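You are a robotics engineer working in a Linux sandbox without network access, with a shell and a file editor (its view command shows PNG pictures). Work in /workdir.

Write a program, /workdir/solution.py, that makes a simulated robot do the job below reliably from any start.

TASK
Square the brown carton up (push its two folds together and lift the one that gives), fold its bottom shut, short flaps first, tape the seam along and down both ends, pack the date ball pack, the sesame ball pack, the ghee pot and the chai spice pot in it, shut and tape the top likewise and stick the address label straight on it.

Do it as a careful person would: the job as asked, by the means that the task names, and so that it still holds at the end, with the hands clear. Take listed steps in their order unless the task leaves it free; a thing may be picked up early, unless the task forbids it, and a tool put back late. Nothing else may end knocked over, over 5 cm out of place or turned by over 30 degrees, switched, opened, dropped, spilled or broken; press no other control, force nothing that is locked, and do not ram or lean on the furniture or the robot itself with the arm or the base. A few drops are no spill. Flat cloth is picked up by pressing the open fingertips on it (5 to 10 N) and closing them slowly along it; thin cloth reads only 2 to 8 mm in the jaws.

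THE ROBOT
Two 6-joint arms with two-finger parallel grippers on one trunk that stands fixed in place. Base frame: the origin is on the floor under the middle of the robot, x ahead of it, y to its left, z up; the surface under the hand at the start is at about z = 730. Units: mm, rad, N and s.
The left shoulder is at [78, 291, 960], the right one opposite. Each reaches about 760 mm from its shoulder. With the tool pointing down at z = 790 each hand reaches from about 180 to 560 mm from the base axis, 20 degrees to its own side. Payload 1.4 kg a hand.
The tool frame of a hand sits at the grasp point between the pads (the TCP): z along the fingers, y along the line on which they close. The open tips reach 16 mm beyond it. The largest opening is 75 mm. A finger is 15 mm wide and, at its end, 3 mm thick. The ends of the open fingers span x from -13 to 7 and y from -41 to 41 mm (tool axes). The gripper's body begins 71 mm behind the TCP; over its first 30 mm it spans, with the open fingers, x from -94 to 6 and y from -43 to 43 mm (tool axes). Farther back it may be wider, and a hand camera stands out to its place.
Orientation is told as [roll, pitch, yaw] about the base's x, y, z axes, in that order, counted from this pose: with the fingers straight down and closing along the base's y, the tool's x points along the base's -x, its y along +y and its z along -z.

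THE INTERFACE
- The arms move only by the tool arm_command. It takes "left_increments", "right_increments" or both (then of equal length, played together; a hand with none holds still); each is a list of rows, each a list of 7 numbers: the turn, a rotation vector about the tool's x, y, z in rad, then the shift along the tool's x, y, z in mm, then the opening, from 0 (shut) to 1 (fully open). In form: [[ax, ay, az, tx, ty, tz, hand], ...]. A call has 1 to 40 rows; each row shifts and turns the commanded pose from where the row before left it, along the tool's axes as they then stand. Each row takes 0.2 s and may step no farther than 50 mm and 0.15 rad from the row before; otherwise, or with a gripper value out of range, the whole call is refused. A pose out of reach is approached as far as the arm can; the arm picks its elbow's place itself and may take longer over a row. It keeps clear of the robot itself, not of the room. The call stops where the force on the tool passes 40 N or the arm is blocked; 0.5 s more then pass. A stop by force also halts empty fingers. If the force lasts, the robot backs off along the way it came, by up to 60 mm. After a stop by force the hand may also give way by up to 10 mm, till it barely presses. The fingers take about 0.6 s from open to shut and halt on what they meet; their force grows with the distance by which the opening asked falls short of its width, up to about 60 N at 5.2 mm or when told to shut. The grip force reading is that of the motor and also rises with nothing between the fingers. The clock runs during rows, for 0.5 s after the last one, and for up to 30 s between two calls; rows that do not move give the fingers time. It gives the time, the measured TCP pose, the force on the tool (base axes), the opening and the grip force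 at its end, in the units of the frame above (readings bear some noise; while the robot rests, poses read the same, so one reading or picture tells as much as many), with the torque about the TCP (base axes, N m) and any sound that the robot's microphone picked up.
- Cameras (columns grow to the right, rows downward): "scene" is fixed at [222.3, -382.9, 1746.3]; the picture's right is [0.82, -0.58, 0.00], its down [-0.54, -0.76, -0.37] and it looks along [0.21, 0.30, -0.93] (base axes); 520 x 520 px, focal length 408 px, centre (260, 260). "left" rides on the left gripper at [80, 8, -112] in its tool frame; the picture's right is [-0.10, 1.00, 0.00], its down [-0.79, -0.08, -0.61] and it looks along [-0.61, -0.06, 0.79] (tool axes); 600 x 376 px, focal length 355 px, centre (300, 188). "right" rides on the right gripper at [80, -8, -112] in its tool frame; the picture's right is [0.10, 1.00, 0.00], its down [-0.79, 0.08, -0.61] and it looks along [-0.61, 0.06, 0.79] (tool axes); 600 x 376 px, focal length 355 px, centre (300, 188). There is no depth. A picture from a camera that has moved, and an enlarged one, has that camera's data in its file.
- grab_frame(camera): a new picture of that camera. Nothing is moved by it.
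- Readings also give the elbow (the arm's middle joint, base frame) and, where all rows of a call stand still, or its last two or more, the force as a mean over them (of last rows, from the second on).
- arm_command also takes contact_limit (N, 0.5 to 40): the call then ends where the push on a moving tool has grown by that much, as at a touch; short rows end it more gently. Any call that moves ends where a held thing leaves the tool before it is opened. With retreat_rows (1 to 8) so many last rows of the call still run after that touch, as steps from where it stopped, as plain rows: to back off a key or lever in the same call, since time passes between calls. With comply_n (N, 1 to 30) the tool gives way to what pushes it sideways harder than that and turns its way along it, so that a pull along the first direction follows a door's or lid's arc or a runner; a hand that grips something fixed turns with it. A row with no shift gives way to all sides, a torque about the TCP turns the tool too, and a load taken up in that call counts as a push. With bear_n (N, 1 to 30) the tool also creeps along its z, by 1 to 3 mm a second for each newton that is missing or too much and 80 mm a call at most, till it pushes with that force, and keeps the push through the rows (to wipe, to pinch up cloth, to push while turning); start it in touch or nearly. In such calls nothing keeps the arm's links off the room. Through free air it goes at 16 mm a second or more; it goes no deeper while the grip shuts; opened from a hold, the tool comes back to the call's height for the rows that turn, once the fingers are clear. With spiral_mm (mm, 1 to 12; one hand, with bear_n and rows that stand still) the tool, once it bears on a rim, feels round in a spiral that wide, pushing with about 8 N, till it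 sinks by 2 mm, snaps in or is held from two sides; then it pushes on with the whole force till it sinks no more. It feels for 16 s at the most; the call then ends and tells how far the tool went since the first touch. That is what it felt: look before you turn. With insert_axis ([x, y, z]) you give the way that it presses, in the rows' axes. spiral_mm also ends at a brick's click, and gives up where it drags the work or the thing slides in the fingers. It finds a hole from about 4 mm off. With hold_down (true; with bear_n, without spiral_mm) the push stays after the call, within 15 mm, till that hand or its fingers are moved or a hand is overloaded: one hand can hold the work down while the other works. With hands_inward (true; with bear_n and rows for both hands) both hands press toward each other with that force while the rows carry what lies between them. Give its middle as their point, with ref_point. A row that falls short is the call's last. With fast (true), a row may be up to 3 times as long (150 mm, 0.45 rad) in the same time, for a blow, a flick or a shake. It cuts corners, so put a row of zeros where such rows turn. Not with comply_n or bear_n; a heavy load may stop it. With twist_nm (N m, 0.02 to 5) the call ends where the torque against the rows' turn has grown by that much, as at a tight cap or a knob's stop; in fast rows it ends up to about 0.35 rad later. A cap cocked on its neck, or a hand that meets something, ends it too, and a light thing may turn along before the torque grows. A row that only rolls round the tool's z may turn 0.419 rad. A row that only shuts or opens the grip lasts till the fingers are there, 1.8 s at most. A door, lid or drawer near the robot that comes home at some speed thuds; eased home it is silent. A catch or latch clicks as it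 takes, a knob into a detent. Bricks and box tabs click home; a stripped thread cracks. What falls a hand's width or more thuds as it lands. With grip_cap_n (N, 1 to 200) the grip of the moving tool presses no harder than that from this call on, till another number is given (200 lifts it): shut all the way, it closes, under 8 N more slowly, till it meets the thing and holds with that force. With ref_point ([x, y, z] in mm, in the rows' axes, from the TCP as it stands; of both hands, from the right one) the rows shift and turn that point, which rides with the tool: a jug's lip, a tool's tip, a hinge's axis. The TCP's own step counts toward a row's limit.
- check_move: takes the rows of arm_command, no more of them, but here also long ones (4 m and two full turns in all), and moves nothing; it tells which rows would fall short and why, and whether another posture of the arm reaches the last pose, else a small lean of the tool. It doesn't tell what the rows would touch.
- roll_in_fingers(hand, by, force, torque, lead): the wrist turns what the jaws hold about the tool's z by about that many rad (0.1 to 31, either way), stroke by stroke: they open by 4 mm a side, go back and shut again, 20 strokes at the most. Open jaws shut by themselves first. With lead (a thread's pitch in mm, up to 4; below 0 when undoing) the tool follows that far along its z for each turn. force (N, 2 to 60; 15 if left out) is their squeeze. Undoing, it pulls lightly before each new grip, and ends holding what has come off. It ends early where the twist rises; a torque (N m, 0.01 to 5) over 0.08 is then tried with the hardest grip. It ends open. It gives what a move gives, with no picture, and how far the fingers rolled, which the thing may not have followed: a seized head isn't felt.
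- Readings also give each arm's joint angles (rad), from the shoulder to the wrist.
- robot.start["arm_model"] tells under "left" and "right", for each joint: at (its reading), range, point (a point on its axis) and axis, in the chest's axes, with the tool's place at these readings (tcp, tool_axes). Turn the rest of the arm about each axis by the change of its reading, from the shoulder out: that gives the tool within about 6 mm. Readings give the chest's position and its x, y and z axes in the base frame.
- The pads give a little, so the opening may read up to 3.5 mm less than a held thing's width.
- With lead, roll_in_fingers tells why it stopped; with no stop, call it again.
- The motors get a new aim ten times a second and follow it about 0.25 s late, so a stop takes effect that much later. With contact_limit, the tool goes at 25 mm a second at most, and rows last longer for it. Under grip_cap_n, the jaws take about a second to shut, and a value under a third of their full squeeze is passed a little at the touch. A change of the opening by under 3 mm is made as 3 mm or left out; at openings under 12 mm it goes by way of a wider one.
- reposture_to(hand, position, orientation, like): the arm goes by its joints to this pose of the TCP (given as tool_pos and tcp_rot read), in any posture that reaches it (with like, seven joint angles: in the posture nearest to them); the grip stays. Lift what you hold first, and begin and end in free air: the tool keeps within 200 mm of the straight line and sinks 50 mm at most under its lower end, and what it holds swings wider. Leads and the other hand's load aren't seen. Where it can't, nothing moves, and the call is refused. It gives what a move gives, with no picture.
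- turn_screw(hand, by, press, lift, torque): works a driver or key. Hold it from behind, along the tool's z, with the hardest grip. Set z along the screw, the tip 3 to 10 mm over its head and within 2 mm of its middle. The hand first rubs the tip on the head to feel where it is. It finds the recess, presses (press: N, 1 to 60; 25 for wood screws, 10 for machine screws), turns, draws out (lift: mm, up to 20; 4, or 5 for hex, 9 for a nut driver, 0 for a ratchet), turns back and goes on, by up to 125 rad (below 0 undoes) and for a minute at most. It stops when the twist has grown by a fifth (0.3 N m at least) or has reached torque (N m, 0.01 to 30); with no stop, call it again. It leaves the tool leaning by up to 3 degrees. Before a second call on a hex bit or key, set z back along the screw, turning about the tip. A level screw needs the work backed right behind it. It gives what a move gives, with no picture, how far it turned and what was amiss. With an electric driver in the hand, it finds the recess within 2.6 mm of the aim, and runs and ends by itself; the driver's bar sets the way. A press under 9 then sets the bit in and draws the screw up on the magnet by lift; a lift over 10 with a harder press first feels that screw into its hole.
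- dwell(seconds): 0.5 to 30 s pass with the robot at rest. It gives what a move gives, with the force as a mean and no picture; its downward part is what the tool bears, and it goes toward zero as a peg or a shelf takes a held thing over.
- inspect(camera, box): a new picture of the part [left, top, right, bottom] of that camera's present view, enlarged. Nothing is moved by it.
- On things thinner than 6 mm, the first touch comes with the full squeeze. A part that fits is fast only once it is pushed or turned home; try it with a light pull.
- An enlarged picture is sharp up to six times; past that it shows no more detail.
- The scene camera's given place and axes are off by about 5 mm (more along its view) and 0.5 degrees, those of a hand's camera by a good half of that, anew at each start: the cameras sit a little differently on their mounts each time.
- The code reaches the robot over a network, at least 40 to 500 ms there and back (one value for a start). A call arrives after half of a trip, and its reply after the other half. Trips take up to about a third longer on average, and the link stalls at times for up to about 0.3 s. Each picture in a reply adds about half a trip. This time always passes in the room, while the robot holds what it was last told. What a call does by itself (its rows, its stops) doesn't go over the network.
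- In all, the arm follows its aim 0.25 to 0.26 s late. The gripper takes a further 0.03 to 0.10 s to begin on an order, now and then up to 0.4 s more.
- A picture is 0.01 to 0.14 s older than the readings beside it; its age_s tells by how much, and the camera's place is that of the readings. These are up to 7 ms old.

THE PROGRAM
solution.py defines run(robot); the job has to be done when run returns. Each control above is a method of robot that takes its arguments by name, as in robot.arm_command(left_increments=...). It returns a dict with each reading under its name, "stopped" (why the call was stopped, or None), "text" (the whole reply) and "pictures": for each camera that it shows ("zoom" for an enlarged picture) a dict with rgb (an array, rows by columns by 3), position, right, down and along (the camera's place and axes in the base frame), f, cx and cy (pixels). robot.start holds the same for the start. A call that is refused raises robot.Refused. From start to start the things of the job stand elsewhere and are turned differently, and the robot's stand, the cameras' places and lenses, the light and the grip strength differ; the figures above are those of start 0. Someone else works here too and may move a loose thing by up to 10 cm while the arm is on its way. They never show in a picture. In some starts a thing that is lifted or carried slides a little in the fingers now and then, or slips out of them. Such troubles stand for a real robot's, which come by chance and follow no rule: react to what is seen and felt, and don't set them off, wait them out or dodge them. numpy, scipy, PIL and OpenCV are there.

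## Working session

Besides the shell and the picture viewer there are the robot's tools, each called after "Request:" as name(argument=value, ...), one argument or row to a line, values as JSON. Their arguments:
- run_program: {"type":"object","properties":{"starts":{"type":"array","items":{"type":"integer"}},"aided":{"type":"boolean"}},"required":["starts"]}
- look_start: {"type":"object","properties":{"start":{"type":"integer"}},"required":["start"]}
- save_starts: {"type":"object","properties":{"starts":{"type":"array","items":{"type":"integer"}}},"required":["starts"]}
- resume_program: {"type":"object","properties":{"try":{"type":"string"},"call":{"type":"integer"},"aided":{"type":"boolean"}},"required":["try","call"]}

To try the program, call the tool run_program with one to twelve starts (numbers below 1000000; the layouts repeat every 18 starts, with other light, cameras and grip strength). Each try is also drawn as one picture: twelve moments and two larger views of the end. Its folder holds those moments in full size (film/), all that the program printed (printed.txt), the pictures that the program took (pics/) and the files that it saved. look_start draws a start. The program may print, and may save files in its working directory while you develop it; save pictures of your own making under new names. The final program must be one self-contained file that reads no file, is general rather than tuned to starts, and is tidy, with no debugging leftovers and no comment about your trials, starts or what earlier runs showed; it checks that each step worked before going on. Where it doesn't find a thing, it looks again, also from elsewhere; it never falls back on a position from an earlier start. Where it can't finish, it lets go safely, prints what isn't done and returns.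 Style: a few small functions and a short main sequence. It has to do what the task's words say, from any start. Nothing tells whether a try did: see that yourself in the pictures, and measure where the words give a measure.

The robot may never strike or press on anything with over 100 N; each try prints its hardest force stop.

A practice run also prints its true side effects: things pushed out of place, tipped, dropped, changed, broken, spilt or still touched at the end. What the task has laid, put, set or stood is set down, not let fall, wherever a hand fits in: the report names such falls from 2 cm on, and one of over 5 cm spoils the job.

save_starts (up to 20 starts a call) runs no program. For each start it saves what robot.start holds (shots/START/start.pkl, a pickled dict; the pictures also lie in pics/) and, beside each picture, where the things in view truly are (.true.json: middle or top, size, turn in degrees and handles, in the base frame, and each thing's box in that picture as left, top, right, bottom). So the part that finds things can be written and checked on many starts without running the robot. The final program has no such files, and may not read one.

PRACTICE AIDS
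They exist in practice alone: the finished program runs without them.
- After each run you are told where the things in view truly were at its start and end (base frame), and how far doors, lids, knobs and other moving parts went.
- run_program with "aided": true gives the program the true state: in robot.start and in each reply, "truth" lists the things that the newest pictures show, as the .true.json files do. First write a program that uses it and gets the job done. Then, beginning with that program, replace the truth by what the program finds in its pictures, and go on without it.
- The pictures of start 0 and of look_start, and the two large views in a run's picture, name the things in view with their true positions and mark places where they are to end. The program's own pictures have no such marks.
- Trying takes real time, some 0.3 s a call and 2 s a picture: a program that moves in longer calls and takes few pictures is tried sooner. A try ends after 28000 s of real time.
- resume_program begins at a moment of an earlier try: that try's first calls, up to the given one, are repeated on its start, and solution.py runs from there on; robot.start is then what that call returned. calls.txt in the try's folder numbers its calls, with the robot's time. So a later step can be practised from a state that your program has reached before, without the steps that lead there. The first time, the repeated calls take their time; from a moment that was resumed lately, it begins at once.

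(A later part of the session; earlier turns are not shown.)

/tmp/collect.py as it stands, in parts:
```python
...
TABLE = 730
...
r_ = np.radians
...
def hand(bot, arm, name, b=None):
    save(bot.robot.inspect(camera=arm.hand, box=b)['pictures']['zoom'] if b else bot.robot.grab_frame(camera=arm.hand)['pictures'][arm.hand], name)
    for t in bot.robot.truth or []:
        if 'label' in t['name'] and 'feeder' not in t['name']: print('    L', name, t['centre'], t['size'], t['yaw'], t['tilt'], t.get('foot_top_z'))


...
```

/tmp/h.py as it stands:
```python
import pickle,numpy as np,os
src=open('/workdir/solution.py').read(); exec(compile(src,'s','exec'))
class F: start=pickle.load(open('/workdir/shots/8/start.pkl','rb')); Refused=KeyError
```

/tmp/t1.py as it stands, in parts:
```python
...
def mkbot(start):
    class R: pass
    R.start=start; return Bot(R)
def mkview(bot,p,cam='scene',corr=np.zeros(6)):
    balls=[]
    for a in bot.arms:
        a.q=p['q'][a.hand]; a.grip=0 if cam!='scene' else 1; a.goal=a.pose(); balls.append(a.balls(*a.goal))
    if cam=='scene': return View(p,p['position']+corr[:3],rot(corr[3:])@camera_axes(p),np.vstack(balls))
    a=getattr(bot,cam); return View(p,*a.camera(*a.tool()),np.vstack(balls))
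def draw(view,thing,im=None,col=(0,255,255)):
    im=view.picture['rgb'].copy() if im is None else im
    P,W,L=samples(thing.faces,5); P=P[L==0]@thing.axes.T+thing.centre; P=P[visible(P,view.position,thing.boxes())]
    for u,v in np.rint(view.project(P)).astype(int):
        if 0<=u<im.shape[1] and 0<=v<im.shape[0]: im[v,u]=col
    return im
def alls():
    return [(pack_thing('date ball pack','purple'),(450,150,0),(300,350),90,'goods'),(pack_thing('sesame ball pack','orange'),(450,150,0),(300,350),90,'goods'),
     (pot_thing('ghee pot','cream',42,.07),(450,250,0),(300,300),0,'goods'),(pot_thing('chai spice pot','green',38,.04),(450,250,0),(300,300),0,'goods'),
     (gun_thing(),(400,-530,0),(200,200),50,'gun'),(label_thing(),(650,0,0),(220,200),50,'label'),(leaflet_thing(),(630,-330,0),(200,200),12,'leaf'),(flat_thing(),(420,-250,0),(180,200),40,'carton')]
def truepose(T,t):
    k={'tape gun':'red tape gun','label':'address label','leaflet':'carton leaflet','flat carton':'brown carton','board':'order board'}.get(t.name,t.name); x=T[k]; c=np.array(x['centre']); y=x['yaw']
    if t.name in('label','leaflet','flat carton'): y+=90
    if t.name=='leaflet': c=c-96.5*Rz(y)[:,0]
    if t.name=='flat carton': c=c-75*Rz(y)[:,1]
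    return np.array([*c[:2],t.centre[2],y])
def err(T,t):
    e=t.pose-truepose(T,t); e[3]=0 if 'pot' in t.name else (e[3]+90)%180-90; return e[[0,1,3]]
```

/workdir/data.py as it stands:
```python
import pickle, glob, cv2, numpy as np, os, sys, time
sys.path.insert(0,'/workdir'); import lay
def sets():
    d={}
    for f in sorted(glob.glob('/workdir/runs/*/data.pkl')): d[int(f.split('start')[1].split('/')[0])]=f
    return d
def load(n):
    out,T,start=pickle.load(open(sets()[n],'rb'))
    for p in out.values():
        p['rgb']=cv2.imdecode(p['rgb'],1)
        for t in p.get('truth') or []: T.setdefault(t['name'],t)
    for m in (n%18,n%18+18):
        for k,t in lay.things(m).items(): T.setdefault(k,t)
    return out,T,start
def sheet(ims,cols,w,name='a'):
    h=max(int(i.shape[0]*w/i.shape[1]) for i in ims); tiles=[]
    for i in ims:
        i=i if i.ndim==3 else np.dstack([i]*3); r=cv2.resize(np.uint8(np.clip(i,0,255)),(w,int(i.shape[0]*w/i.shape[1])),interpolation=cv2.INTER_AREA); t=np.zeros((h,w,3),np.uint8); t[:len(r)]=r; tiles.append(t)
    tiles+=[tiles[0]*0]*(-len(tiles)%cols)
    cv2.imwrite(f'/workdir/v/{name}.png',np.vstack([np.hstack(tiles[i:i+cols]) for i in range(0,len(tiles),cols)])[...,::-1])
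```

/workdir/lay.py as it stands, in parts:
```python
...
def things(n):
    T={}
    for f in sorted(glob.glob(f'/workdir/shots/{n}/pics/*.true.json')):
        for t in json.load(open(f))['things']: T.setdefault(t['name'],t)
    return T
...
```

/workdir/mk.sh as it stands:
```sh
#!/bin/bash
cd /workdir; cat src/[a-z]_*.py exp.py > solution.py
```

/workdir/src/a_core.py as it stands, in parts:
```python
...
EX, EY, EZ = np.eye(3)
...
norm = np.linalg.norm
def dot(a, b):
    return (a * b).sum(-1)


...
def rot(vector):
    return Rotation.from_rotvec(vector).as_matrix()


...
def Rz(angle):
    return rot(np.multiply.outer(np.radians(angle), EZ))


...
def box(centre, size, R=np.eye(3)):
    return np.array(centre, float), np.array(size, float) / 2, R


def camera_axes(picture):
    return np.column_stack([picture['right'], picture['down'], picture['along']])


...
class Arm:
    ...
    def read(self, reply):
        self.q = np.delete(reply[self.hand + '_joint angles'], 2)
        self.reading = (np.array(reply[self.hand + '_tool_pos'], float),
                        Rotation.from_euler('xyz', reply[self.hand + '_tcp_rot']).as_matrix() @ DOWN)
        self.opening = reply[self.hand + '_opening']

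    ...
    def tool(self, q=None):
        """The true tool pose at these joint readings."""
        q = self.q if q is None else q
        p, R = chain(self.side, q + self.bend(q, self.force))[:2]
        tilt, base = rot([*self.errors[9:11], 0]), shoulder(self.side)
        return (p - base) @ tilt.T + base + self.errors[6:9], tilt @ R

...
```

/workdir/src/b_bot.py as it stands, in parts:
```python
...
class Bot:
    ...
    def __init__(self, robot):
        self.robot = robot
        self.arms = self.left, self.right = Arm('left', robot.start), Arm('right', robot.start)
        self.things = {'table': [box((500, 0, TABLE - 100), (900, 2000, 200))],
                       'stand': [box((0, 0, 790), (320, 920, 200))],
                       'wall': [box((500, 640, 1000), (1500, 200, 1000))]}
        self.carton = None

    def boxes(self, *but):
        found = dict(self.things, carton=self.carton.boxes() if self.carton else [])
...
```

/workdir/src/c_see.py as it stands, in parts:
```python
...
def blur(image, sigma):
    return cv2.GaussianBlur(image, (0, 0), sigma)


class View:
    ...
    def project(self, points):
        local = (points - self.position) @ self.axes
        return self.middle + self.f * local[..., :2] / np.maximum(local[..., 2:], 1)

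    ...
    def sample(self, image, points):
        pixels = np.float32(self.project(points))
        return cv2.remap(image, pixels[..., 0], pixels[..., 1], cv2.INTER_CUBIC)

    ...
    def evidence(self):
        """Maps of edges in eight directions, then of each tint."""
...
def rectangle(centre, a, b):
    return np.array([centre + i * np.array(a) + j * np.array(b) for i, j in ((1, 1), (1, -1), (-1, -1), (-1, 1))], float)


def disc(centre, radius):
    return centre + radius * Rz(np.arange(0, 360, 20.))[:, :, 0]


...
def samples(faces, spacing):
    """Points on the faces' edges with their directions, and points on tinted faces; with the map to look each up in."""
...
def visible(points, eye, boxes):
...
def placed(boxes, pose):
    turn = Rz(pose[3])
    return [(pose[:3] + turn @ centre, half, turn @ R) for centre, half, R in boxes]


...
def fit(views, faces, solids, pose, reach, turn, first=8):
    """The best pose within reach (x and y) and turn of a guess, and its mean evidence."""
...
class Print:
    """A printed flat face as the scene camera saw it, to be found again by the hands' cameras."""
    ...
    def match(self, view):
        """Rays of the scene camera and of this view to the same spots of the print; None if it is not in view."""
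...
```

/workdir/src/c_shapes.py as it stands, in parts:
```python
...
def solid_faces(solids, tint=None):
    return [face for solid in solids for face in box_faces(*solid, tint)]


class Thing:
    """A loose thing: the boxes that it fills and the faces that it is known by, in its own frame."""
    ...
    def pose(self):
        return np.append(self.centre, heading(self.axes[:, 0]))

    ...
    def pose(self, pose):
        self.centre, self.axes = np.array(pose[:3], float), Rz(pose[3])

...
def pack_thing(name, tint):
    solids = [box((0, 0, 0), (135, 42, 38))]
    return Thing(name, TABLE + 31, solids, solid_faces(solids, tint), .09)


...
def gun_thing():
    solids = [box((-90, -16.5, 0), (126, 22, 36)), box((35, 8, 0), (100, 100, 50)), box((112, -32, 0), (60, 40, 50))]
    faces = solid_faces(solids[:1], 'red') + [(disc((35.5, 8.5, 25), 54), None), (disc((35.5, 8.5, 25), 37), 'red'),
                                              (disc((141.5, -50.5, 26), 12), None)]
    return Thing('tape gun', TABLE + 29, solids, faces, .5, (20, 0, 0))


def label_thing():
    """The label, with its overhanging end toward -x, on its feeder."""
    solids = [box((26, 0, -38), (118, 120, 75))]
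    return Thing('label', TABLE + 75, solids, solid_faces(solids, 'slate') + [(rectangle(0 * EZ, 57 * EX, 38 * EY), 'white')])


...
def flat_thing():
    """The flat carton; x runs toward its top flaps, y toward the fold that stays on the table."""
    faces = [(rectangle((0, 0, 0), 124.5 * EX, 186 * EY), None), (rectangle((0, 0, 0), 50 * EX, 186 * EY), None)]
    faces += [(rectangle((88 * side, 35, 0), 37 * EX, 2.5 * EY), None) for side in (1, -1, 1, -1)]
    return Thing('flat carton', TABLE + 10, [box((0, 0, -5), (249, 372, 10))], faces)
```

```bash
cd /workdir && cat >> src/c_see.py <<'E'


ARM_SPREAD = np.r_[[.05] * 6, [12] * 3, [.017] * 2, [3] * 3, [.007] * 3]
SCENE_SPREAD = np.r_[[6] * 3, [.01] * 3]


def adjust(bot, prints, matches):
    """Fit the errors of both arms and of the scene camera to the matches. Returns the typical miss in pixels."""
    spread = np.r_[SCENE_SPREAD, ARM_SPREAD, ARM_SPREAD, 15, .03, .005]
    camera = bot.robot.start['pictures']['scene']

    def misses(x):
        bot.scene_error, bot.left.errors, bot.right.errors, sheet = np.split(x * spread, (6, 23, 40))
        eye, axes = bot.scene_camera(camera)
        centres, normals = np.array([(p.centre, p.normal) for p in prints]).transpose(1, 0, 2)
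        centres[0] += sheet[0] * EX
        normals[0] = rot([0, sheet[2], sheet[1]]) @ normals[0]
        found = []
        for arm in bot.arms:
            q, k, far, near = map(np.array, zip(*matches[arm]))
            rays = far @ axes.T
            points = eye + rays * (dot(centres[k] - eye, normals[k])[:, None] / dot(rays, normals[k, None]))[..., None]
            at, turn = arm.camera(*arm.tool(q))
            local = (points - at[:, None]) @ turn
            found.append(355 * (local / local[..., 2:] - near)[..., :2].reshape(len(q), -1))
        return np.vstack(found)

    x = np.zeros(len(spread))
    for doubt in (60, 15, 4, 1.5, 1.5):
        weights = .5 / np.hypot(1, misses(x).std(1, keepdims=True) / doubt + abs(misses(x).mean(1, keepdims=True)) / doubt) ** 2
        x = least_squares(lambda x: np.append(weights * misses(x), x), x, max_nfev=4).x
    return np.median(np.sqrt((misses(x) ** 2).mean(1)))
E
python3 - <<'E'
s=open('/workdir/src/b_bot.py').read()
s=s.replace("""        self.carton = None

""","""        self.carton, self.scene_error = None, np.zeros(6)

    def scene_camera(self, picture):
        return picture['position'] + self.scene_error[:3], rot(self.scene_error[3:]) @ camera_axes(picture)

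""")
open('/workdir/src/b_bot.py','w').write(s)
E
./mk.sh; cat > /tmp/t3.py <<'E'
exec(open('/tmp/t1.py').read())
res={}
for n in [int(a) for a in sys.argv[1:]] or sets():
    o,T,s=load(n); bot=mkbot(s); v=mkview(bot,o['scene']); th={}; print(n); t0=time.time()
    for t,(x,y,yaw),reach,turn,z in alls():
        t.pose=truepose(T,t); t.pose,sc=fit([v],t.faces,t.solids,t.pose,30,min(turn,4)); t.z=z; th[t.name.split()[0]]=t
    top=lambda t,k:t.centre+t.faces[k][0]@t.axes.T
    prints=[Print(mkview(bot,o[th[k].z]),top(th[k],i)) for k,i in (('leaflet',0),('label',-1),('date',4),('sesame',4))]
    for stage in range(2):
        matches={a:[] for a in bot.arms}
        for a in bot.arms:
            for i in range(14):
                p=o[f'{a.hand}{i}']; hv=mkview(bot,p,a.hand)
                for k,pr in enumerate(prints):
                    m=pr.match(hv)
                    if m: matches[a].append((p['q'][a.hand],k,*m))
        rms=adjust(bot,prints,matches)
        print('  ',[np.bincount([m[1] for m in matches[a]],minlength=4) for a in bot.arms],f'rms {rms:.2f} t {time.time()-t0:.0f}')
    print('   scene',bot.scene_error[:3],np.degrees(bot.scene_error[3:]))
    for a in bot.arms: e=a.errors; print('   ',a.hand[0],np.degrees(e[:6]),e[6:9],np.degrees(e[9:11]),e[11:14],np.degrees(e[14:]))
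    res[n]=(bot.scene_error,bot.left.errors,bot.right.errors)
    es=[]
    for t in th.values():
        t.pose=truepose(T,t); t.pose,sc=fit([mkview(bot,o[t.z],corr=bot.scene_error)],t.faces,t.solids,t.pose,12,4*('pot' not in t.name),4); es.append(f'{t.name[:4]}{err(T,t)}')
    t=th['tape']; t.pose,sc=fit([mkview(bot,o['gunhand'],'right')],t.faces,t.solids,t.pose,12,4,4)
    print('   ',*es,'gunhand',err(T,t),round(sc,2))
    pickle.dump(res[n],open(f'/workdir/v/cal{n}.pkl','wb'))
E
OMP_NUM_THREADS=1 python3 /tmp/t3.py
```

```text
23
   [array([10,  2,  3,  3]), array([10,  3,  1,  1])] rms 0.49 t 10
   [array([11,  2,  3,  3]), array([10,  2,  1,  1])] rms 0.47 t 18
   scene [ 0.9 -2.9 -0.2] [ 0.2 -0.4 -0.3]
    l [-0.5  0.4  0.1 -4.  -1.5  3.6] [-12.8   4.7   3.4] [ 0.2 -1. ] [-1.2  0.2  2. ] [-0.3  0.2 -0.1]
    r [ 0.2  0.4 -0.1  0.6  1.8 -0.9] [5.3 6.9 1. ] [ 0.3 -0.7] [-2.4 -1.1  0.2] [-0.3  0.1  0. ]
    date[ 3.5  4.5 -0.4] sesa[ 3.5  1.5 -1.2] ghee[3.  5.5 0. ] chai[2.  4.5 0. ] tape[ 3.  -1.5  3.3] labe[13.   2.   0.3] leaf[4.5 3.  0.2] flat[-1.5  2.  -0.5] gunhand [ 3.5 -1.  -0.9] 0.12
19
   [array([10,  6,  7,  6]), array([7, 2, 7, 5])] rms 0.51 t 11
   [array([11,  6,  7,  6]), array([7, 2, 7, 6])] rms 0.51 t 18
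   scene [-0.  -0.   1.2] [ 0.4 -0.6 -0.1]
    l [ 0.   0.   0.8  0.1 -1.3 -1. ] [1.  4.5 1.8] [-0.2 -0.6] [-1.3 -0.6  3.5] [-0.4 -0.1  0. ]
    r [-0.6  0.6  0.3 -1.  -2.   2.5] [-8.2 -4.4  3.1] [-0.2 -1. ] [2.4 0.9 0.7] [0.1 0.1 0. ]
    date[-5. -2. -0.] sesa[-5.5  1.   0.8] ghee[-5.  1.  0.] chai[-5.   1.5  0. ] tape[-6.   3.5 -0.7] labe[ 3.  -3.  -0.3] leaf[-5.5  2.5 -0.3] flat[-7.5  3.5 -0.3] gunhand [-7.  -1.5  1.1] 0.34
2
   [array([12,  9,  8,  6]), array([8, 2, 6, 6])] rms 0.59 t 10
   [array([12,  7,  8,  6]), array([8, 2, 6, 6])] rms 0.61 t 18
   scene [-1.1 -1.5 11.2] [-0.2 -0.2 -0. ]
    l [ 0.6  0.4 -0.2 -0.9  1.4  1.8] [-3.2  3.8 -0.8] [-0.2 -1.1] [-4.3 -2.1  7.8] [-0.1  0.2  0. ]
    r [-0.1  0.5  0.3 -0.1 -0.3 -0.2] [3.5 2.2 1.6] [-0.1 -1.1] [-3.7 -1.4  2.8] [ 0.2 -0.2  0.1]
    date[0.5 3.5 0.4] sesa[1.5 3.  0.4] ghee[1.  4.5 0. ] chai[1. 4. 0.] tape[ 1.5  2.  -0.2] labe[0.5 3.  0.3] leaf[2.5 1.  0.2] flat[-1.5  2.5 -0. ] gunhand [ 3.5 -2.5  0.3] 0.33
3
   [array([10,  8,  7,  7]), array([9, 5, 5, 4])] rms 0.53 t 10
   [array([10,  8,  7,  7]), array([10,  5,  5,  4])] rms 0.57 t 18
   scene [-1.4  0.8  0.7] [ 0.3 -0.   0.1]
    l [-0.6  0.4  0.7  0.6 -0.9  2.5] [ 1.6 -0.4 -0.3] [-0.3 -1.2] [ 1.2 -0.5  2.5] [ 0.3 -0.1 -0. ]
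    r [-0.   0.4  0.2  2.  -0.7  0.4] [ 7.1 -3.   0.8] [-0.3 -0.9] [ 3.2 -0.9  0.5] [-0.   0.1  0. ]
    date[-4. -1. -0.] sesa[8.5 2.  0. ] ghee[-4.5 -0.5  0. ] chai[ 6. 20.  0.] tape[ 0.5 -3.  -0.4] labe[-3.5  0.   0. ] leaf[ 0.  -1.5  0.8] flat[-0.  -3.   0.5] gunhand [-1.  -3.  -0.7] 0.27
8
   [array([11,  8, 10,  7]), array([9, 2, 6, 5])] rms 0.52 t 12
   [array([10, 11, 10,  7]), array([9, 2, 6, 5])] rms 0.53 t 20
   scene [-3.7  1.3  6.2] [-0.  -0.1  0.1]
    l [-0.2  0.1  0.6  3.7 -1.7  1.8] [ 8.2  2.8 -2.2] [ 0.2 -1.1] [ 3.7 -1.4  4.1] [ 0.  -0.2  0. ]
    r [-0.1  0.6 -0.7  4.3 -1.7 -0.5] [ 7.5 -8.  -3.2] [-0.3 -1. ] [ 2.4 -1.5 -0. ] [-0.3 -0.2  0. ]
    date[-8.5 -4.   0.4] sesa[-10.   -2.5   1.6] ghee[-9.5 -3.   0. ] chai[-10.  -4.   0.] tape[-5.5 -3.  -0.2] labe[-10.   -4.    0.3] leaf[-6.5 -4.   0.2] flat[-10.5  -3.5  -0.1] gunhand [-3.5 -6.5  1.4] 0.3
```

```bash
cd /workdir && cat > /tmp/t4.py <<'E'
exec(open('/tmp/t1.py').read())
ims=[]
for n in (23,19,8):
    o,T,s=load(n); bot=mkbot(s); c=pickle.load(open(f'/workdir/v/cal{n}.pkl','rb')); 
    A=alls(); t=A[2][0]; t.pose=truepose(T,t); p0=t.pose; d=fit([mkview(bot,o['goods'],corr=c[0])],t.faces,t.solids,t.pose,12,0,4)[0]-p0
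    for i in (5,4,7):
        t,*_,z=A[i]; v=mkview(bot,o[z],corr=c[0]); t.pose=truepose(T,t)+d*[1,1,0,0]; ims.append(draw(v,t))
sheet(ims,3,520)
E
OMP_NUM_THREADS=1 python3 /tmp/t4.py
```

```text
(no output)
```

View /workdir/v/a.png

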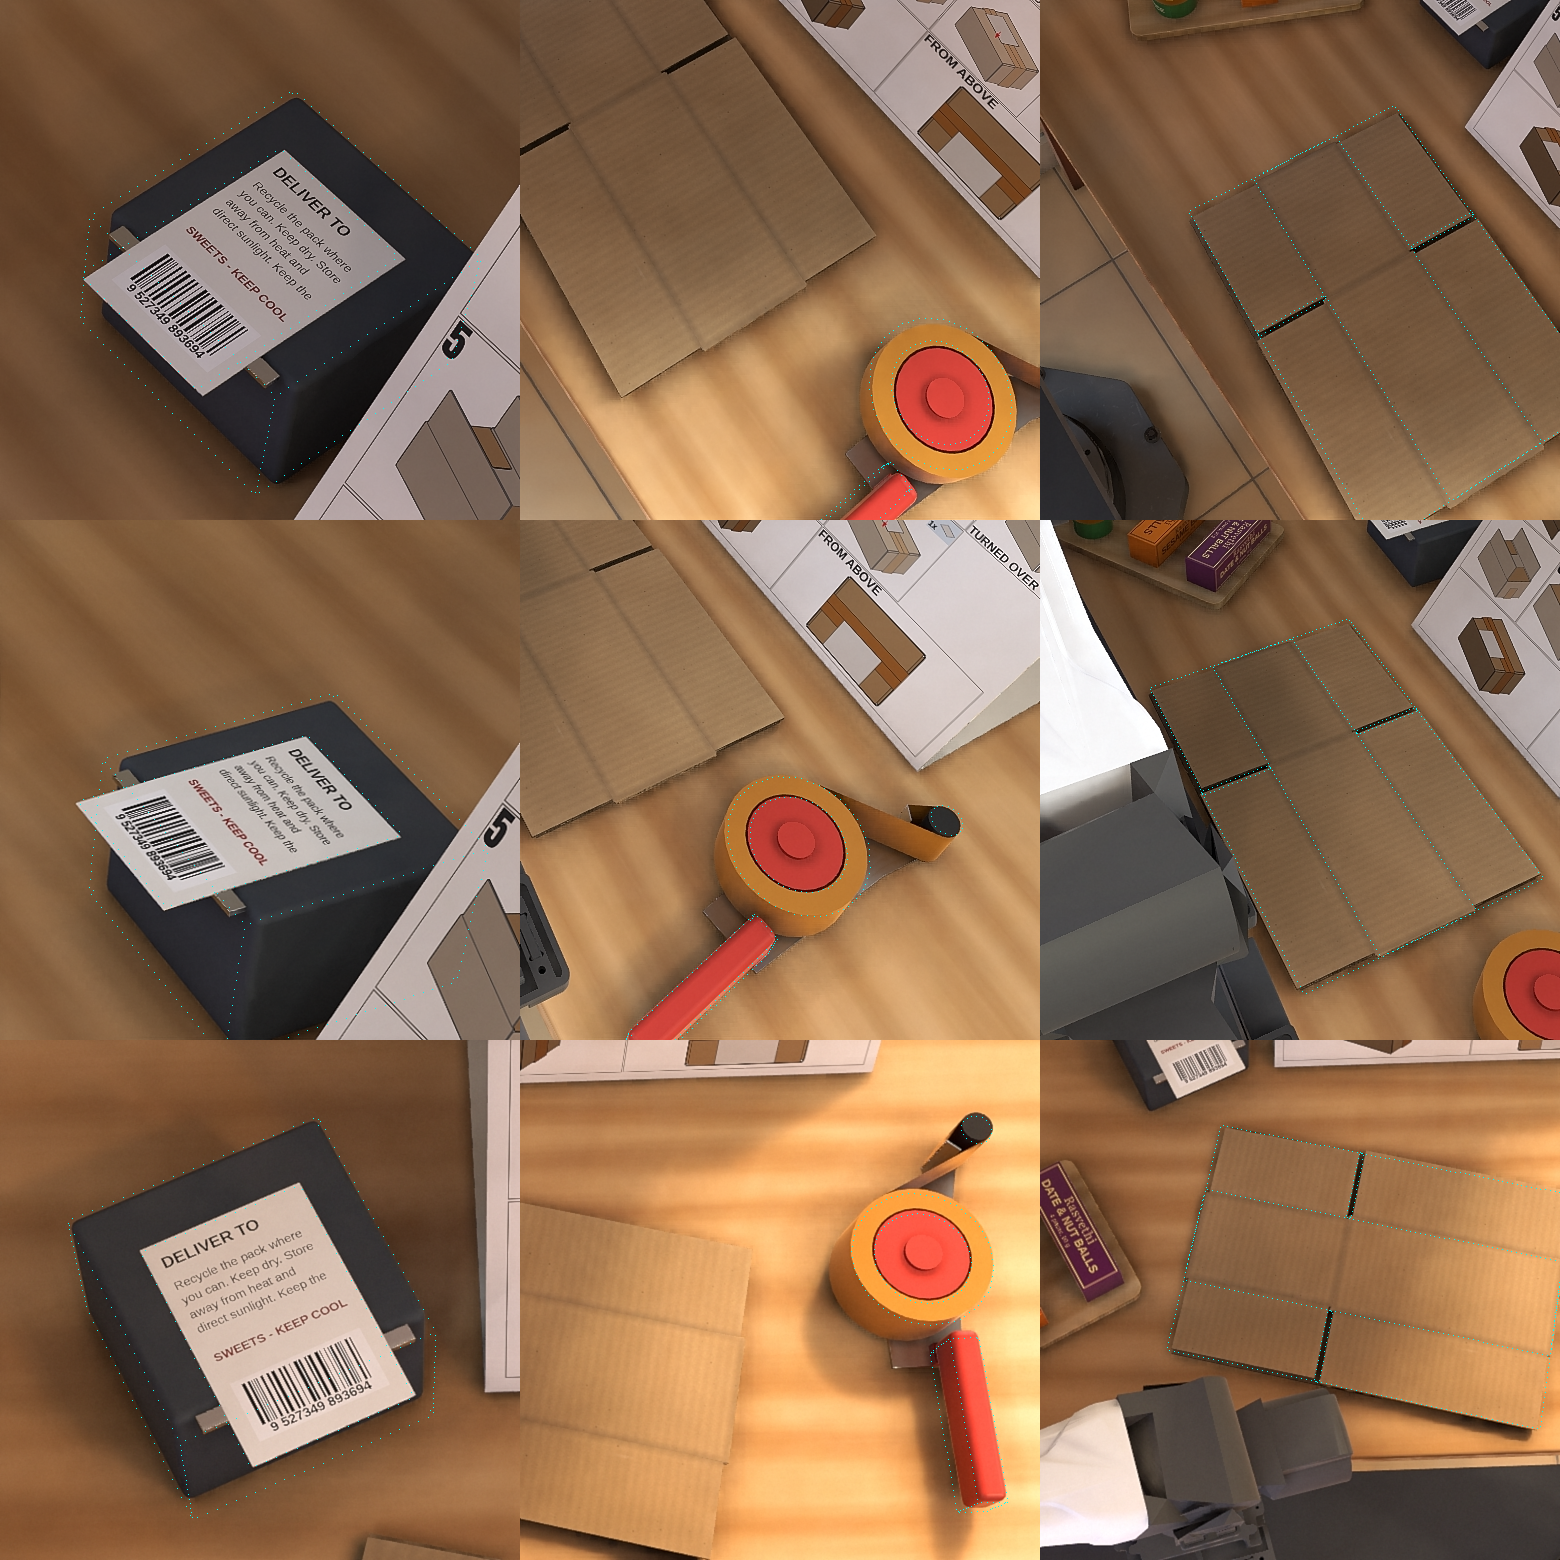

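```bash
cd /workdir && cat > /tmp/t5.py <<'E'
exec(open('/tmp/t1.py').read())
D=[]
for n in sets():
    o,T,s=load(n); bot=mkbot(s); c=pickle.load(open(f'/workdir/v/cal{n}.pkl','rb')); bot.right.errors=c[2]
    D.append((T,{z:mkview(bot,o[z],corr=c[0]) for z in ('label','gun','carton','goods')}))
def tune(t,z,make,x,first,steps=(-3,-2,-1,0,1,2,3)):
    x=np.array(x,float); poses=[fit([V[z]],first,t.solids,truepose(T,t),14,4,4)[0] for T,V in D]
    def val(x):
        f,so=make(x); tot=0
        for (T,V),p in zip(D,poses):
            v=V[z]; P,W,L=samples(f,3); k=L==0; P,W=P[k]@Rz(p[3]).T+p[:3],W[k]@Rz(p[3]).T; k=visible(P,v.position,placed(so,p)); P,W=P[k],W[k]
            px=v.project(P); d=v.project(P+W)-px; l=np.rint(np.arctan2(d[:,1],d[:,0])*8/np.pi).astype(int)%8
            tot+=np.array([v.sample(blur(e,1),P[None])[0] for e in v.evidence[:8]])[l,np.arange(len(l))].mean()
        return tot/len(D)
    for it in range(2):
        for i in range(len(x)):
            x[i]+=max(steps,key=lambda d:val(x+d*np.eye(len(x))[i]))
        f,so=make(x); r=[fit([V[z]],f,so,p,4,2,2) for (T,V),p in zip(D,poses)]; poses=[a for a,b in r]
        print(t.name,x,round(val(x),3),*[(p-truepose(T,t))[[0,1,3]] for (T,V),p in zip(D,poses)])
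t=label_thing()
def mk(x):
    so=[box(((x[0]+x[1])/2,0,(x[3]-75)/2),(x[1]-x[0],2*x[2],75+x[3]))]; return solid_faces(so,'slate')+[t.faces[-1]],so
tune(t,'label',mk,[-24,83,57,-3],[t.faces[-1]])
t=gun_thing()
def mk(x):
    so=[box(((x[0]+x[1])/2,-16.5,x[3]),(x[1]-x[0],2*x[2],2*x[4]))]
    return solid_faces(so,'red')+[(disc((35.5,8.5,x[5]),x[6]),None),(disc((35.5,8.5,x[5]),x[7]),'red'),(disc((x[9],x[10],x[8]),12),None)],so+t.solids[1:]
tune(t,'gun',mk,[-152,-29,11,0,17,25,54,37,26,141.5,-50.5],t.faces)
t=flat_thing()
def mk(x):
    return [(rectangle((0,0,0),x[0]*EX,x[1]*EY),None)]+[(rectangle((x[2]*s,x[3],0),37*EX,x[4]*EY),None) for s in (1,-1)],t.solids
tune(t,'carton',mk,[124,185,87,35,2],t.faces,(-2,-1,0,1,2))
t=pack_thing('date ball pack','purple')
tune(t,'goods',lambda x:(t.faces+[(rectangle(19*EZ,x[0]*EX,x[1]*EY),None)],t.solids),[63,17],t.faces)
E
OMP_NUM_THREADS=1 python3 /tmp/t5.py
```

```text
label [-24.  85.  59.  -3.] 0.29 [4.  3.5 0.7] [-6.5  0.5 -0.3] [ 1.5  2.5 -0. ] [-2.5 -0.5  0.3] [-8.5 -3.5  0.4]
label [-24.  85.  59.  -3.] 0.29 [4.  3.5 0.7] [-6.5  0.5 -0.3] [ 1.5  2.5 -0. ] [-2.5 -0.5  0.3] [-8.5 -3.5  0.4]
tape gun [-154.   -27.    11.     1.    17.    24.    55.    38.    25.   141.5  -50.5] 0.301 [ 3.  -1.5  3. ] [-6.   3.5 -0.7] [1.5 2.5 0. ] [ 0.5 -2.5 -0. ] [-5.5 -3.5 -0.5]
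tape gun [-154.   -27.    10.     4.    15.    23.    55.    38.    25.   141.5  -51.5] 0.338 [ 3.  -1.   2.1] [-5.5  3.   0.2] [2.  2.  0.2] [ 1.  -3.   0.3] [-5.5 -3.5 -0.2]
flat carton [125. 183.  87.  35.   3.] 0.275 [-1.5  2.5 -0.3] [-3.5  3.5 -0.3] [-1.5  3.   0.2] [-0.  -2.5  0.5] [-11.   -3.5   0. ]
flat carton [125. 182.  87.  35.   3.] 0.287 [-1.5  2.  -0.4] [-3.5  3.  -0.4] [-1.5  2.   0.1] [-0.  -3.   0.5] [-11.   -3.5   0.1]
date ball pack [64. 19.] 0.318 [ 3.5  4.  -0.4] [-5. -2. -0.] [0.5 3.5 0.4] [-4.5 -1.   0. ] [-8.5 -4.   0.4]
date ball pack [64. 19.] 0.318 [ 3.5  4.  -0.4] [-5. -2. -0.] [0.5 3.5 0.4] [-4.5 -1.   0. ] [-8.5 -4.   0.4]s:29: RuntimeWarning: invalid value encountered in divide
/tmp/t5.py:12: RuntimeWarning: invalid value encountered in cast
  px=v.project(P); d=v.project(P+W)-px; l=np.rint(np.arctan2(d[:,1],d[:,0])*8/np.pi).astype(int)%8
```

```bash
cd /workdir && for r in 021 022 034 035 050 051; do echo "#### $r"; awk '/^def run/{f=1} f' runs/${r}_start8/solution.py | cut -c1-260; done
```

```text
#### 021
def run(robot):
    b = Bot(robot, OFF8); l, r = b.L, b.R
    G = Rz(-14); u = G @ [0, -1, 0]; A = np.array([397, -88, 730.]) - 110 * u; C = A + 370 * u; B = A + 220 * u + 4 * ez
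    RL = G @ Rx(-20) @ Ry(-10) @ R0; RR = lambda t: G @ Rx(t) @ R0
    l.use([-3, -3, 16]); r.use([-3, -20, 16])
    b.play({l: [dict(p=A - 12 * u + 90 * ez, R=RL, g=0)], r: [dict(p=C + 12 * u + 90 * ez, R=RR(20), g=40 / 75)]})
    b.play({l: [dict(p=A - 12 * u + 12 * ez)], r: [dict(p=C + 12 * u + 20 * ez)]}); b.settle(l, r)
    b.play({l: [dict(p=A - 8 * u + 4.5 * ez)], r: [dict(p=C + 8 * u + 10.5 * ez)]}, step=4); b.settle(l, r); b.show(l); b.show(r)
    b.play({l: [dict(p=A + 4.5 * ez, F=3 * u)], r: [dict(p=C + 10.5 * ez, F=-3 * u)]}, step=3); b.show(l); b.show(r)
    def at(t, fr, ft, tilt=20, left=True):
        c, s = arc(t); rad = c * u + s * ez; tan = -s * u + c * ez; F = -fr * rad + ft * tan
        o = {r: [dict(p=B + 150 * rad + ez, F=F, R=RR(tilt))]}
        if left: o[l] = [dict(F=-2 * ez - (F @ u) * u)]
        return o
    for t, fr, ft, tl in ((2, 18, 0, 20), (10, 18, 1, 20), (20, 14, 1.5, 20), (35, 9, 2, 20), (55, 7, 2.5, 10), (75, 10, 3, 0)):
        b.play(at(t, fr, ft, tl), step=5); b.show(l); b.show(r)
        if t in (10, 35, 75): look(b, name=f'a{t}', tag=t)
    b.keep()
#### 022
def run(robot):
    b = Bot(robot, OFF8); b.restore('/workdir/runs/021_start8/st17.pkl'); l, r = b.L, b.R
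    G = Rz(-13); u = G @ [0, -1, 0]; A = np.array([399, -83, 730.]) - 110 * u; B = A + 220 * u + 4 * ez
    def at(t, fr, ft):
        c, s = arc(t); rad = c * u + s * ez; tan = -s * u + c * ez; F = -fr * rad + ft * tan
        return {r: [dict(p=B + 150 * rad + ez, F=F)]}
    b.play(at(86, 12, 2)); b.go(l, A - 15 * u + 15 * ez, F=0, step=6); b.go(l, A - 60 * u + 90 * ez); b.go(l, [300, 250, 950]); b.show(r)
    for t in (95, 105, 115, 125, 130):
        b.play(at(t, 10, 1.5), step=5); b.show(r)
    look(b, name='a', tag=t); b.keep()
    for t, fr, ft in ((120, 6, .8), (110, 5, .5), (100, 4, 0), (90, 3, 0)):
        b.play(at(t, fr, ft), step=5); b.show(r)
    look(b, tag=t)
    b.go(r, r.des[0] + 25 * ez + 15 * u, F=0, step=3); b.go(r, r.des[0] + 50 * ez + 15 * u); look(b, name='b', tag='free')
    robot.dwell(seconds=10); b.n += 1; look(b, tag='10 s'); b.keep()
#### 034
def run(robot):
    b = Bot(robot, OFF8); b.restore('/workdir/runs/030_start8/st47.pkl'); l, r = b.L, b.R
    e1 = Rz(78) @ EX; up = Rz(168) @ EX; m = np.array([387, -124.5, 809.]); c = m + 50.5 * up
    G = [TABLE, box([376, 231, 757], (170, 270, 54), Rz(-153)), box([400, -520, 760], (320, 130, 70))]
    def fold(a, s):
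        P = lambda t: flap(c + 112 * s * e1 - 4 * up - 15 * ez, s * e1, t, 55, up, 2)
        b.play({a: [dict(p=P(t), F=-np.interp(t, (0, 15), (0, 4.5)) * normal(s * e1, t, up)) for t in (0, 15, 30, 45, 60, 72)]}, step=5); b.show(a); look(b)
        b.play({a: [dict(p=P(t), F=0) for t in (60, 40, 20, 0)] + [dict(p=P(0) + 30 * s * e1), dict(p=P(0) + 45 * s * e1 + 130 * ez)]}, step=15)
    fold(l, 1); lift_off(b, r, 60); b.go(r, [300, -330, 980])
    top = m + 35 * e1 + 84 * ez
    press_on(b, l, top, Rz(-50) @ Ry(-20) @ R0, 22); b.show(l)
    P = lambda t: flap(c - 112 * e1 - 4 * up - 15 * ez, -e1, t, 55, up, 2)
    R = choose(r, [(P(t), G + handbox(l) + carton(c, e1, (0, t), up=up)) for t in (0, 35, 70)])
    b.go(r, P(0) - 45 * e1 + 120 * ez, R, 0); b.go(r, P(0) - 25 * e1); b.settle(r); b.show(r)
    fold(r, -1); lift_off(b, l, 40); look(b); b.keep()
    m = np.array(TR['brown carton']['centre']) + 77 * ez; yaw = TR['brown carton']['yaw']; e1 = Rz(yaw + 180) @ EX; up = Rz(yaw + 270) @ EX
    S = ((l, 1), (r, -1)); G = Rz(yaw + 90); P = m + 36 * up
    for a, s in S: a.use([3, -3 * s, 16])
    b.play({a: [dict(p=P + 160 * s * e1 + 150 * ez, R=G @ Rz(8 * s) @ Rx(-35 * s) @ Ry(-15) @ R0, g=0), dict(p=P + 135 * s * e1)] for a, s in S}); b.settle(l, r)
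    def at(P, f, w=114): return {a: [dict(p=P + w * s * e1, F=-f * s * e1)] for a, s in S}
    b.play(at(P, 0), step=4); b.play(at(P, 5), step=3); b.show(l); b.show(r); b.keep()
    for dz in (30, 60, 100):
        b.play(at(P + dz * ez + 0.1 * dz * EX, 5), step=6); look(b)
    b.play(at(P + 100 * ez + 10 * EX, 3), step=6); look(b, name='h'); b.keep()
#### 035
def run(robot):
    b = Bot(robot, OFF8); b.restore('/workdir/runs/034_start8/st80.pkl'); l, r = b.L, b.R
    S = ((l, 1), (r, -1)); P0 = (l.des[0] + r.des[0]) / 2; RS = {a: a.des[1] for a, s in S}
    def at(P, f, d, w=114):
        e1 = Rz(80 + d) @ EX; return {a: [dict(p=P + w * s * e1, F=-f * s * e1, R=Rz(d) @ RS[a])] for a, s in S}
    P = np.array([425, -140, 910.])
    for k in (.33, .67, 1): b.play(at(P0 + k * (P - P0), 3.5, 22 * k), step=8)
    look(b); b.play(at(P - 18 * ez, 3, 22), step=3); b.show(l); b.show(r); look(b)
    b.play(at(P - 18 * ez, 0, 22, 116), step=3); b.play(at(P - 18 * ez, 0, 22, 140), step=6); look(b, name='g1'); b.keep()
    c = np.array([*(np.add(TR['brown carton left wall']['centre'], TR['brown carton right wall']['centre']) / 2)[:2], 905.]); e1 = Rz(TR['brown carton']['yaw'] + 180) @ EX; print(c)
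    l.use([-3, 0, 16]); r.use([-3, 0, 16]); P = {a: lambda t, s=s: flap(c + 112 * s * e1 - 4 * ez, s * e1, t, 55, t=3) for a, s in S}
    RR = {a: choose(a, [(P[a](t), carton(c, e1, (t, t)) + [box(c - s * 125 * e1 + 100 * ez, (240, 500, 500), frame(e1, ez))]) for t in (35, 90, 150)], cost=near(a.des[1], .3)) for a, s in S}
    b.play({a: [dict(p=a.des[0] + 100 * ez + 10 * s * e1), dict(p=P[a](0) + 10 * s * e1 + 10 * ez, R=RR[a])] for a, s in S}); b.settle(l, r)
    for A in ((20, 35, 50, 70), (90, 105, 120), (135,), (150,), (165,)):
        b.play({a: [dict(p=P[a](t), F=-np.interp(t, (35, 70), (0, 4)) * normal(s * e1, t)) for t in A] for a, s in S}, step=6); b.show(l); b.show(r); look(b, tag=A[-1], name=f'f{A[-1]}')
    b.play({a: [dict(p=P[a](t), F=0) for t in (150, 120, 90, 60)] for a in P}, step=8)
    b.play({a: [dict(p=a.des[0] - 80 * a.des[1][:, 2])] for a in P}); look(b, name='g2'); b.keep()
#### 050
def run(robot):
    bot = restore(robot, '047_start8/ck277.pkl'); l, r = bot.arms; c = bot.carton; gun = bot.gun
    bot.move({r: [gun_way(bot, 170, -30, 145), gun_way(bot, 200, 30, 150), gun_way(bot, 150, 100, 160)]})
    bot.park(l)
    place(bot, r, gun, gun.centre, gun.axes, 55); gt(bot, gun.centre, 'gun'); bot.park(r)
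    true_carton(bot, 'c0'); keep(bot)
    t = c.axes[:, 0]; M = c.at(0, -22, -36)
    stops = [(M, t, 0, 25), (M, t, 0, 5), (M, t, 4, 0)] + [(M + h * EZ, t, 4, 0) for h in (15, 30, 45, 60, 75)]
    for a in bot.arms: a.use(TIP)
    plans = {a: pinch_ways(bot, a, stops) for a in bot.arms}
    orient_pair(plans)
    for a, w in plans.items(): report(a, [w[0], w[-1]]); bot.travel(a, w[0]['p'], w[0]['R'], 0)
    bot.settle(l, r)
    for i in range(1, len(stops)):
        bot.follow({a: [w[i]] for a, w in plans.items()}); show(bot, l, r)
        if i > 1: peek(bot, c.centre, f'p{i}')
        if i == 2: keep(bot)
    keep(bot)
#### 051
def run(robot):
    bot = restore(robot, '050_start8/ck310.pkl'); l, r = bot.arms; c = bot.carton
    M0 = (l.goal[0] + r.goal[0]) / 2; S = np.array([425, -135, 0.]); t = Rz(130)[:, 0]; n = Rz(130)[:, 1]
    edge = S + 730 * EZ - 78 * n
    arcs = [edge + 100 * arc(a, EZ, n) + dz * EZ for a, dz in ((-27, 25), (-27, -1), (-13, -2), (0, -2), (14, -2), (28, -2))]
    top = np.r_[arcs[0][:2], 895]
    stops = [(M0 + k * (top - M0), Rz(104 + 26 * k)[:, 0], 4, 0) for k in (0, .25, .5, .75, 1)] + [(p, t, 4, 0) for p in arcs] + [(arcs[-1], t, 0, 0), (arcs[-1], t, 0, 30)]
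    plans = {a: pinch_ways(bot, a, stops) for a in bot.arms}
    for a, w in plans.items():
        for x, st in zip(w, stops): x['cost'] = lambda R, R0=Rz(heading(st[1]) - 104) @ a.goal[1]: 20 * apart(R, R0[None])[:, 0]
    orient_pair(plans)
    for a, w in plans.items(): report(a, [w[0], w[4], w[-3]])
    for i in range(1, len(stops)):
        bot.follow({a: [w[i]] for a, w in plans.items()})
        if i in (4, 6, 8, 10): show(bot, l, r); peek(bot, c.centre, f'p{i}')
    c.centre, c.axes = S + 784 * EZ, Rz(130)
    c.angles = {k: 90. * (k[0] < 0) for k in c.angles}
    bot.park(l, r); true_carton(bot, 'up'); keep(bot)
```

```bash
cd /workdir && python3 - <<'E'
s=open('src/c_shapes.py').read()
s=s.replace("""    return Thing(name, TABLE + 31, solids, solid_faces(solids, tint), .09)""","""    return Thing(name, TABLE + 31, solids, solid_faces(solids, tint) + [(rectangle(19 * EZ, 64.5 * EX, 18.5 * EY), None)], .09)""")
s=s.replace("""box((-90, -16.5, 0), (126, 22, 36))""","box((-90, -16.5, 2), (126, 21, 33))")
s=s.replace("""[(disc((35.5, 8.5, 25), 54), None), (disc((35.5, 8.5, 25), 37), 'red'),
                                              (disc((141.5, -50.5, 26), 12), None)]""","""[(disc((35.5, 8.5, 24), 55), None), (disc((35.5, 8.5, 24), 38), 'red'),
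                                              (disc((141.5, -51, 25), 12), None)]""")
s=s.replace("box((26, 0, -38), (118, 120, 75))","box((30.5, 0, -39), (109, 118, 72))")
s=s.replace("124.5 * EX, 186 * EY","125 * EX, 182.5 * EY").replace("(88 * side, 35, 0), 37 * EX, 2.5 * EY","(87.5 * side, 35, 0), 37 * EX, 3 * EY")
open('src/c_shapes.py','w').write(s)
E
./mk.sh; cat > /tmp/t6.py <<'E'
exec(open('/tmp/t1.py').read())
out={}
for n in range(int(sys.argv[1]),36,2):
    s=pickle.load(open(f'/workdir/shots/{n}/start.pkl','rb')); T={**lay.things((n+18)%36),**lay.things(n)}; bot=mkbot(s); p=s['pictures']['scene']; p['q']={a.hand:a.q for a in bot.arms}; v=mkview(bot,p); line=[]; out[n]={}
    for t,(x,y,yaw),reach,turn,z in alls():
        t.pose,sc=fit([v],t.faces,t.solids,[x,y,t.centre[2],yaw],reach,turn,10); out[n][t.name]=t.pose,sc
        try: e=err(T,t); line.append(f'{t.name[:4]} {"ok" if norm(e[:2])<35 and abs(e[2])<8 else "BAD"} {sc:.2f}')
        except KeyError: line.append(f'{t.name[:4]} {t.pose[[0,1,3]].round().astype(int)} {sc:.2f}')
    print(n,*line,flush=True)
pickle.dump(out,open(f'/workdir/v/det{sys.argv[1]}.pkl','wb'))
E
export OMP_NUM_THREADS=1; (python3 /tmp/t6.py 0 > /tmp/o0 & python3 /tmp/t6.py 1 > /tmp/o1; wait); cat /tmp/o0 /tmp/o1 | sort -n
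```

```text
0 date ok 0.34 sesa ok 0.38 ghee ok 0.58 chai BAD 0.24 tape [ 428 -606   -3] 0.41 labe ok 0.40 leaf [ 638 -346    5] 0.58 flat ok 0.37
1 date ok 0.37 sesa ok 0.42 ghee ok 0.62 chai BAD 0.23 tape [ 326 -612   11] 0.48 labe ok 0.39 leaf [ 519 -374    1] 0.58 flat ok 0.36
2 date BAD 0.24 sesa ok 0.37 ghee BAD 0.49 chai ok 0.25 tape [ 386 -544    1] 0.42 labe ok 0.30 leaf [ 607 -323    0] 0.46 flat ok 0.34
3 date ok 0.29 sesa ok 0.35 ghee BAD 0.50 chai ok 0.44 tape [ 366 -571  -18] 0.42 labe ok 0.52 leaf [ 574 -395    1] 0.62 flat ok 0.36
4 date ok 0.34 sesa ok 0.37 ghee ok 0.72 chai ok 0.58 tape [ 460 -435  -54] 0.13 labe ok 0.49 leaf [ 661 -313    0] 0.60 flat ok 0.37
5 date BAD 0.18 sesa ok 0.37 ghee ok 0.63 chai BAD 0.24 tape [ 492 -563    1] 0.47 labe ok 0.38 leaf ok 0.57 flat ok 0.38
6 date BAD 0.21 sesa BAD 0.21 ghee ok 0.34 chai BAD 0.24 tape ok 0.31 labe ok 0.12 leaf ok 0.23 flat [ 352 -239   10] 0.37
7 date ok 0.35 sesa BAD 0.21 ghee BAD 0.50 chai ok 0.17 tape [ 426 -485   -9] 0.49 labe ok 0.37 leaf [ 607 -251    0] 0.58 flat ok 0.36
8 date ok 0.31 sesa ok 0.41 ghee BAD 0.49 chai ok 0.35 tape [ 388 -493    0] 0.21 labe ok 0.36 leaf [ 604 -284    1] 0.47 flat ok 0.39
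9 date ok 0.40 sesa ok 0.37 ghee ok 0.68 chai BAD 0.21 tape ok 0.47 labe ok 0.46 leaf [ 634 -334   -5] 0.57 flat ok 0.30
10 date ok 0.44 sesa ok 0.36 ghee ok 0.68 chai ok 0.52 tape ok 0.45 labe ok 0.45 leaf [ 668 -289   -1] 0.60 flat ok 0.38
11 date ok 0.31 sesa ok 0.35 ghee ok 0.68 chai BAD 0.25 tape [ 528 -454   31] 0.18 labe ok 0.50 leaf [ 612 -339    1] 0.63 flat ok 0.39
12 date ok 0.28 sesa ok 0.35 ghee ok 0.70 chai ok 0.50 tape [ 517 -526   -6] 0.44 labe ok 0.38 leaf [ 711 -259   -1] 0.58 flat ok 0.27
13 date BAD 0.18 sesa BAD 0.18 ghee BAD 0.48 chai BAD 0.09 tape [ 439 -513   -2] 0.41 labe ok 0.34 leaf [ 656 -345    3] 0.54 flat ok 0.35
14 date BAD 0.19 sesa ok 0.41 ghee ok 0.70 chai ok 0.57 tape [ 523 -451   -5] 0.40 labe ok 0.45 leaf [ 724 -274    3] 0.58 flat ok 0.37
15 date ok 0.33 sesa ok 0.35 ghee ok 0.68 chai ok 0.48 tape [ 505 -437   -9] 0.38 labe ok 0.43 leaf [ 710 -273    0] 0.62 flat ok 0.33
16 date BAD 0.20 sesa ok 0.31 ghee ok 0.70 chai ok 0.55 tape [ 436 -676   -1] 0.45 labe ok 0.41 leaf [ 636 -439    2] 0.56 flat ok 0.38
17 date ok 0.28 sesa BAD 0.17 ghee BAD 0.44 chai BAD 0.23 tape [ 440 -629   17] 0.50 labe ok 0.39 leaf [ 642 -382    3] 0.52 flat ok 0.35
18 date ok 0.42 sesa ok 0.35 ghee BAD 0.52 chai BAD 0.09 tape [ 428 -620   18] 0.60 labe ok 0.42 leaf [ 630 -350    5] 0.62 flat ok 0.34
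19 date ok 0.31 sesa ok 0.37 ghee ok 0.65 chai BAD 0.22 tape [ 310 -616   11] 0.45 labe ok 0.43 leaf [ 500 -382   -1] 0.54 flat ok 0.34
20 date ok 0.31 sesa BAD 0.27 ghee BAD 0.48 chai BAD 0.09 tape [ 388 -559    2] 0.47 labe ok 0.47 leaf [ 609 -332    0] 0.53 flat ok 0.32
21 date ok 0.37 sesa ok 0.33 ghee BAD 0.55 chai BAD 0.25 tape [ 358 -556  -17] 0.43 labe ok 0.46 leaf [ 562 -381    1] 0.57 flat ok 0.31
22 date BAD 0.19 sesa BAD 0.17 ghee ok 0.72 chai BAD 0.23 tape [ 466 -481   12] 0.46 labe ok 0.43 leaf [ 679 -317   -2] 0.58 flat ok 0.39
23 date BAD 0.19 sesa BAD 0.16 ghee ok 0.63 chai BAD 0.23 tape [ 474 -568    2] 0.56 labe ok 0.44 leaf ok 0.58 flat ok 0.38
24 date ok 0.32 sesa ok 0.37 ghee ok 0.71 chai ok 0.48 tape BAD 0.25 labe ok 0.49 leaf ok 0.62 flat [ 360 -244    8] 0.38
25 date BAD 0.18 sesa BAD 0.16 ghee BAD 0.50 chai BAD 0.11 tape [ 434 -509  -10] 0.51 labe ok 0.49 leaf [ 615 -278    0] 0.59 flat ok 0.34
26 date BAD 0.17 sesa BAD 0.16 ghee BAD 0.52 chai ok 0.19 tape [ 386 -501    1] 0.39 labe ok 0.36 leaf [ 601 -290    0] 0.56 flat ok 0.33
27 date ok 0.27 sesa ok 0.37 ghee ok 0.70 chai ok 0.56 tape BAD 0.09 labe ok 0.48 leaf [ 651 -314   -6] 0.61 flat ok 0.34
28 date ok 0.37 sesa ok 0.36 ghee ok 0.67 chai ok 0.43 tape ok 0.41 labe ok 0.39 leaf [ 658 -275    0] 0.57 flat ok 0.20
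29 date ok 0.35 sesa ok 0.37 ghee BAD 0.52 chai ok 0.45 tape [ 406 -494    9] 0.44 labe ok 0.42 leaf [ 598 -331    0] 0.58 flat ok 0.41
30 date ok 0.39 sesa ok 0.40 ghee ok 0.58 chai ok 0.53 tape [ 513 -544   -6] 0.42 labe ok 0.39 leaf [ 708 -272   -2] 0.55 flat ok 0.41
31 date BAD 0.16 sesa BAD 0.13 ghee ok 0.70 chai ok 0.53 tape [ 449 -510   -2] 0.44 labe ok 0.37 leaf [ 670 -344    2] 0.50 flat ok 0.38
32 date ok 0.37 sesa ok 0.37 ghee ok 0.71 chai ok 0.53 tape [ 531 -478   -5] 0.39 labe ok 0.45 leaf [ 731 -301    3] 0.59 flat ok 0.37
33 date BAD 0.22 sesa BAD 0.17 ghee BAD 0.53 chai ok 0.19 tape [ 512 -448   -8] 0.41 labe ok 0.45 leaf [ 720 -280    0] 0.58 flat ok 0.31
34 date BAD 0.20 sesa ok 0.42 ghee ok 0.69 chai ok 0.43 tape [ 429 -662   -1] 0.45 labe ok 0.32 leaf [ 629 -428    2] 0.50 flat ok 0.38
35 date ok 0.30 sesa BAD 0.16 ghee ok 0.72 chai ok 0.54 tape [ 446 -630   15] 0.46 labe ok 0.40 leaf [ 649 -383    3] 0.61 flat ok 0.40
```

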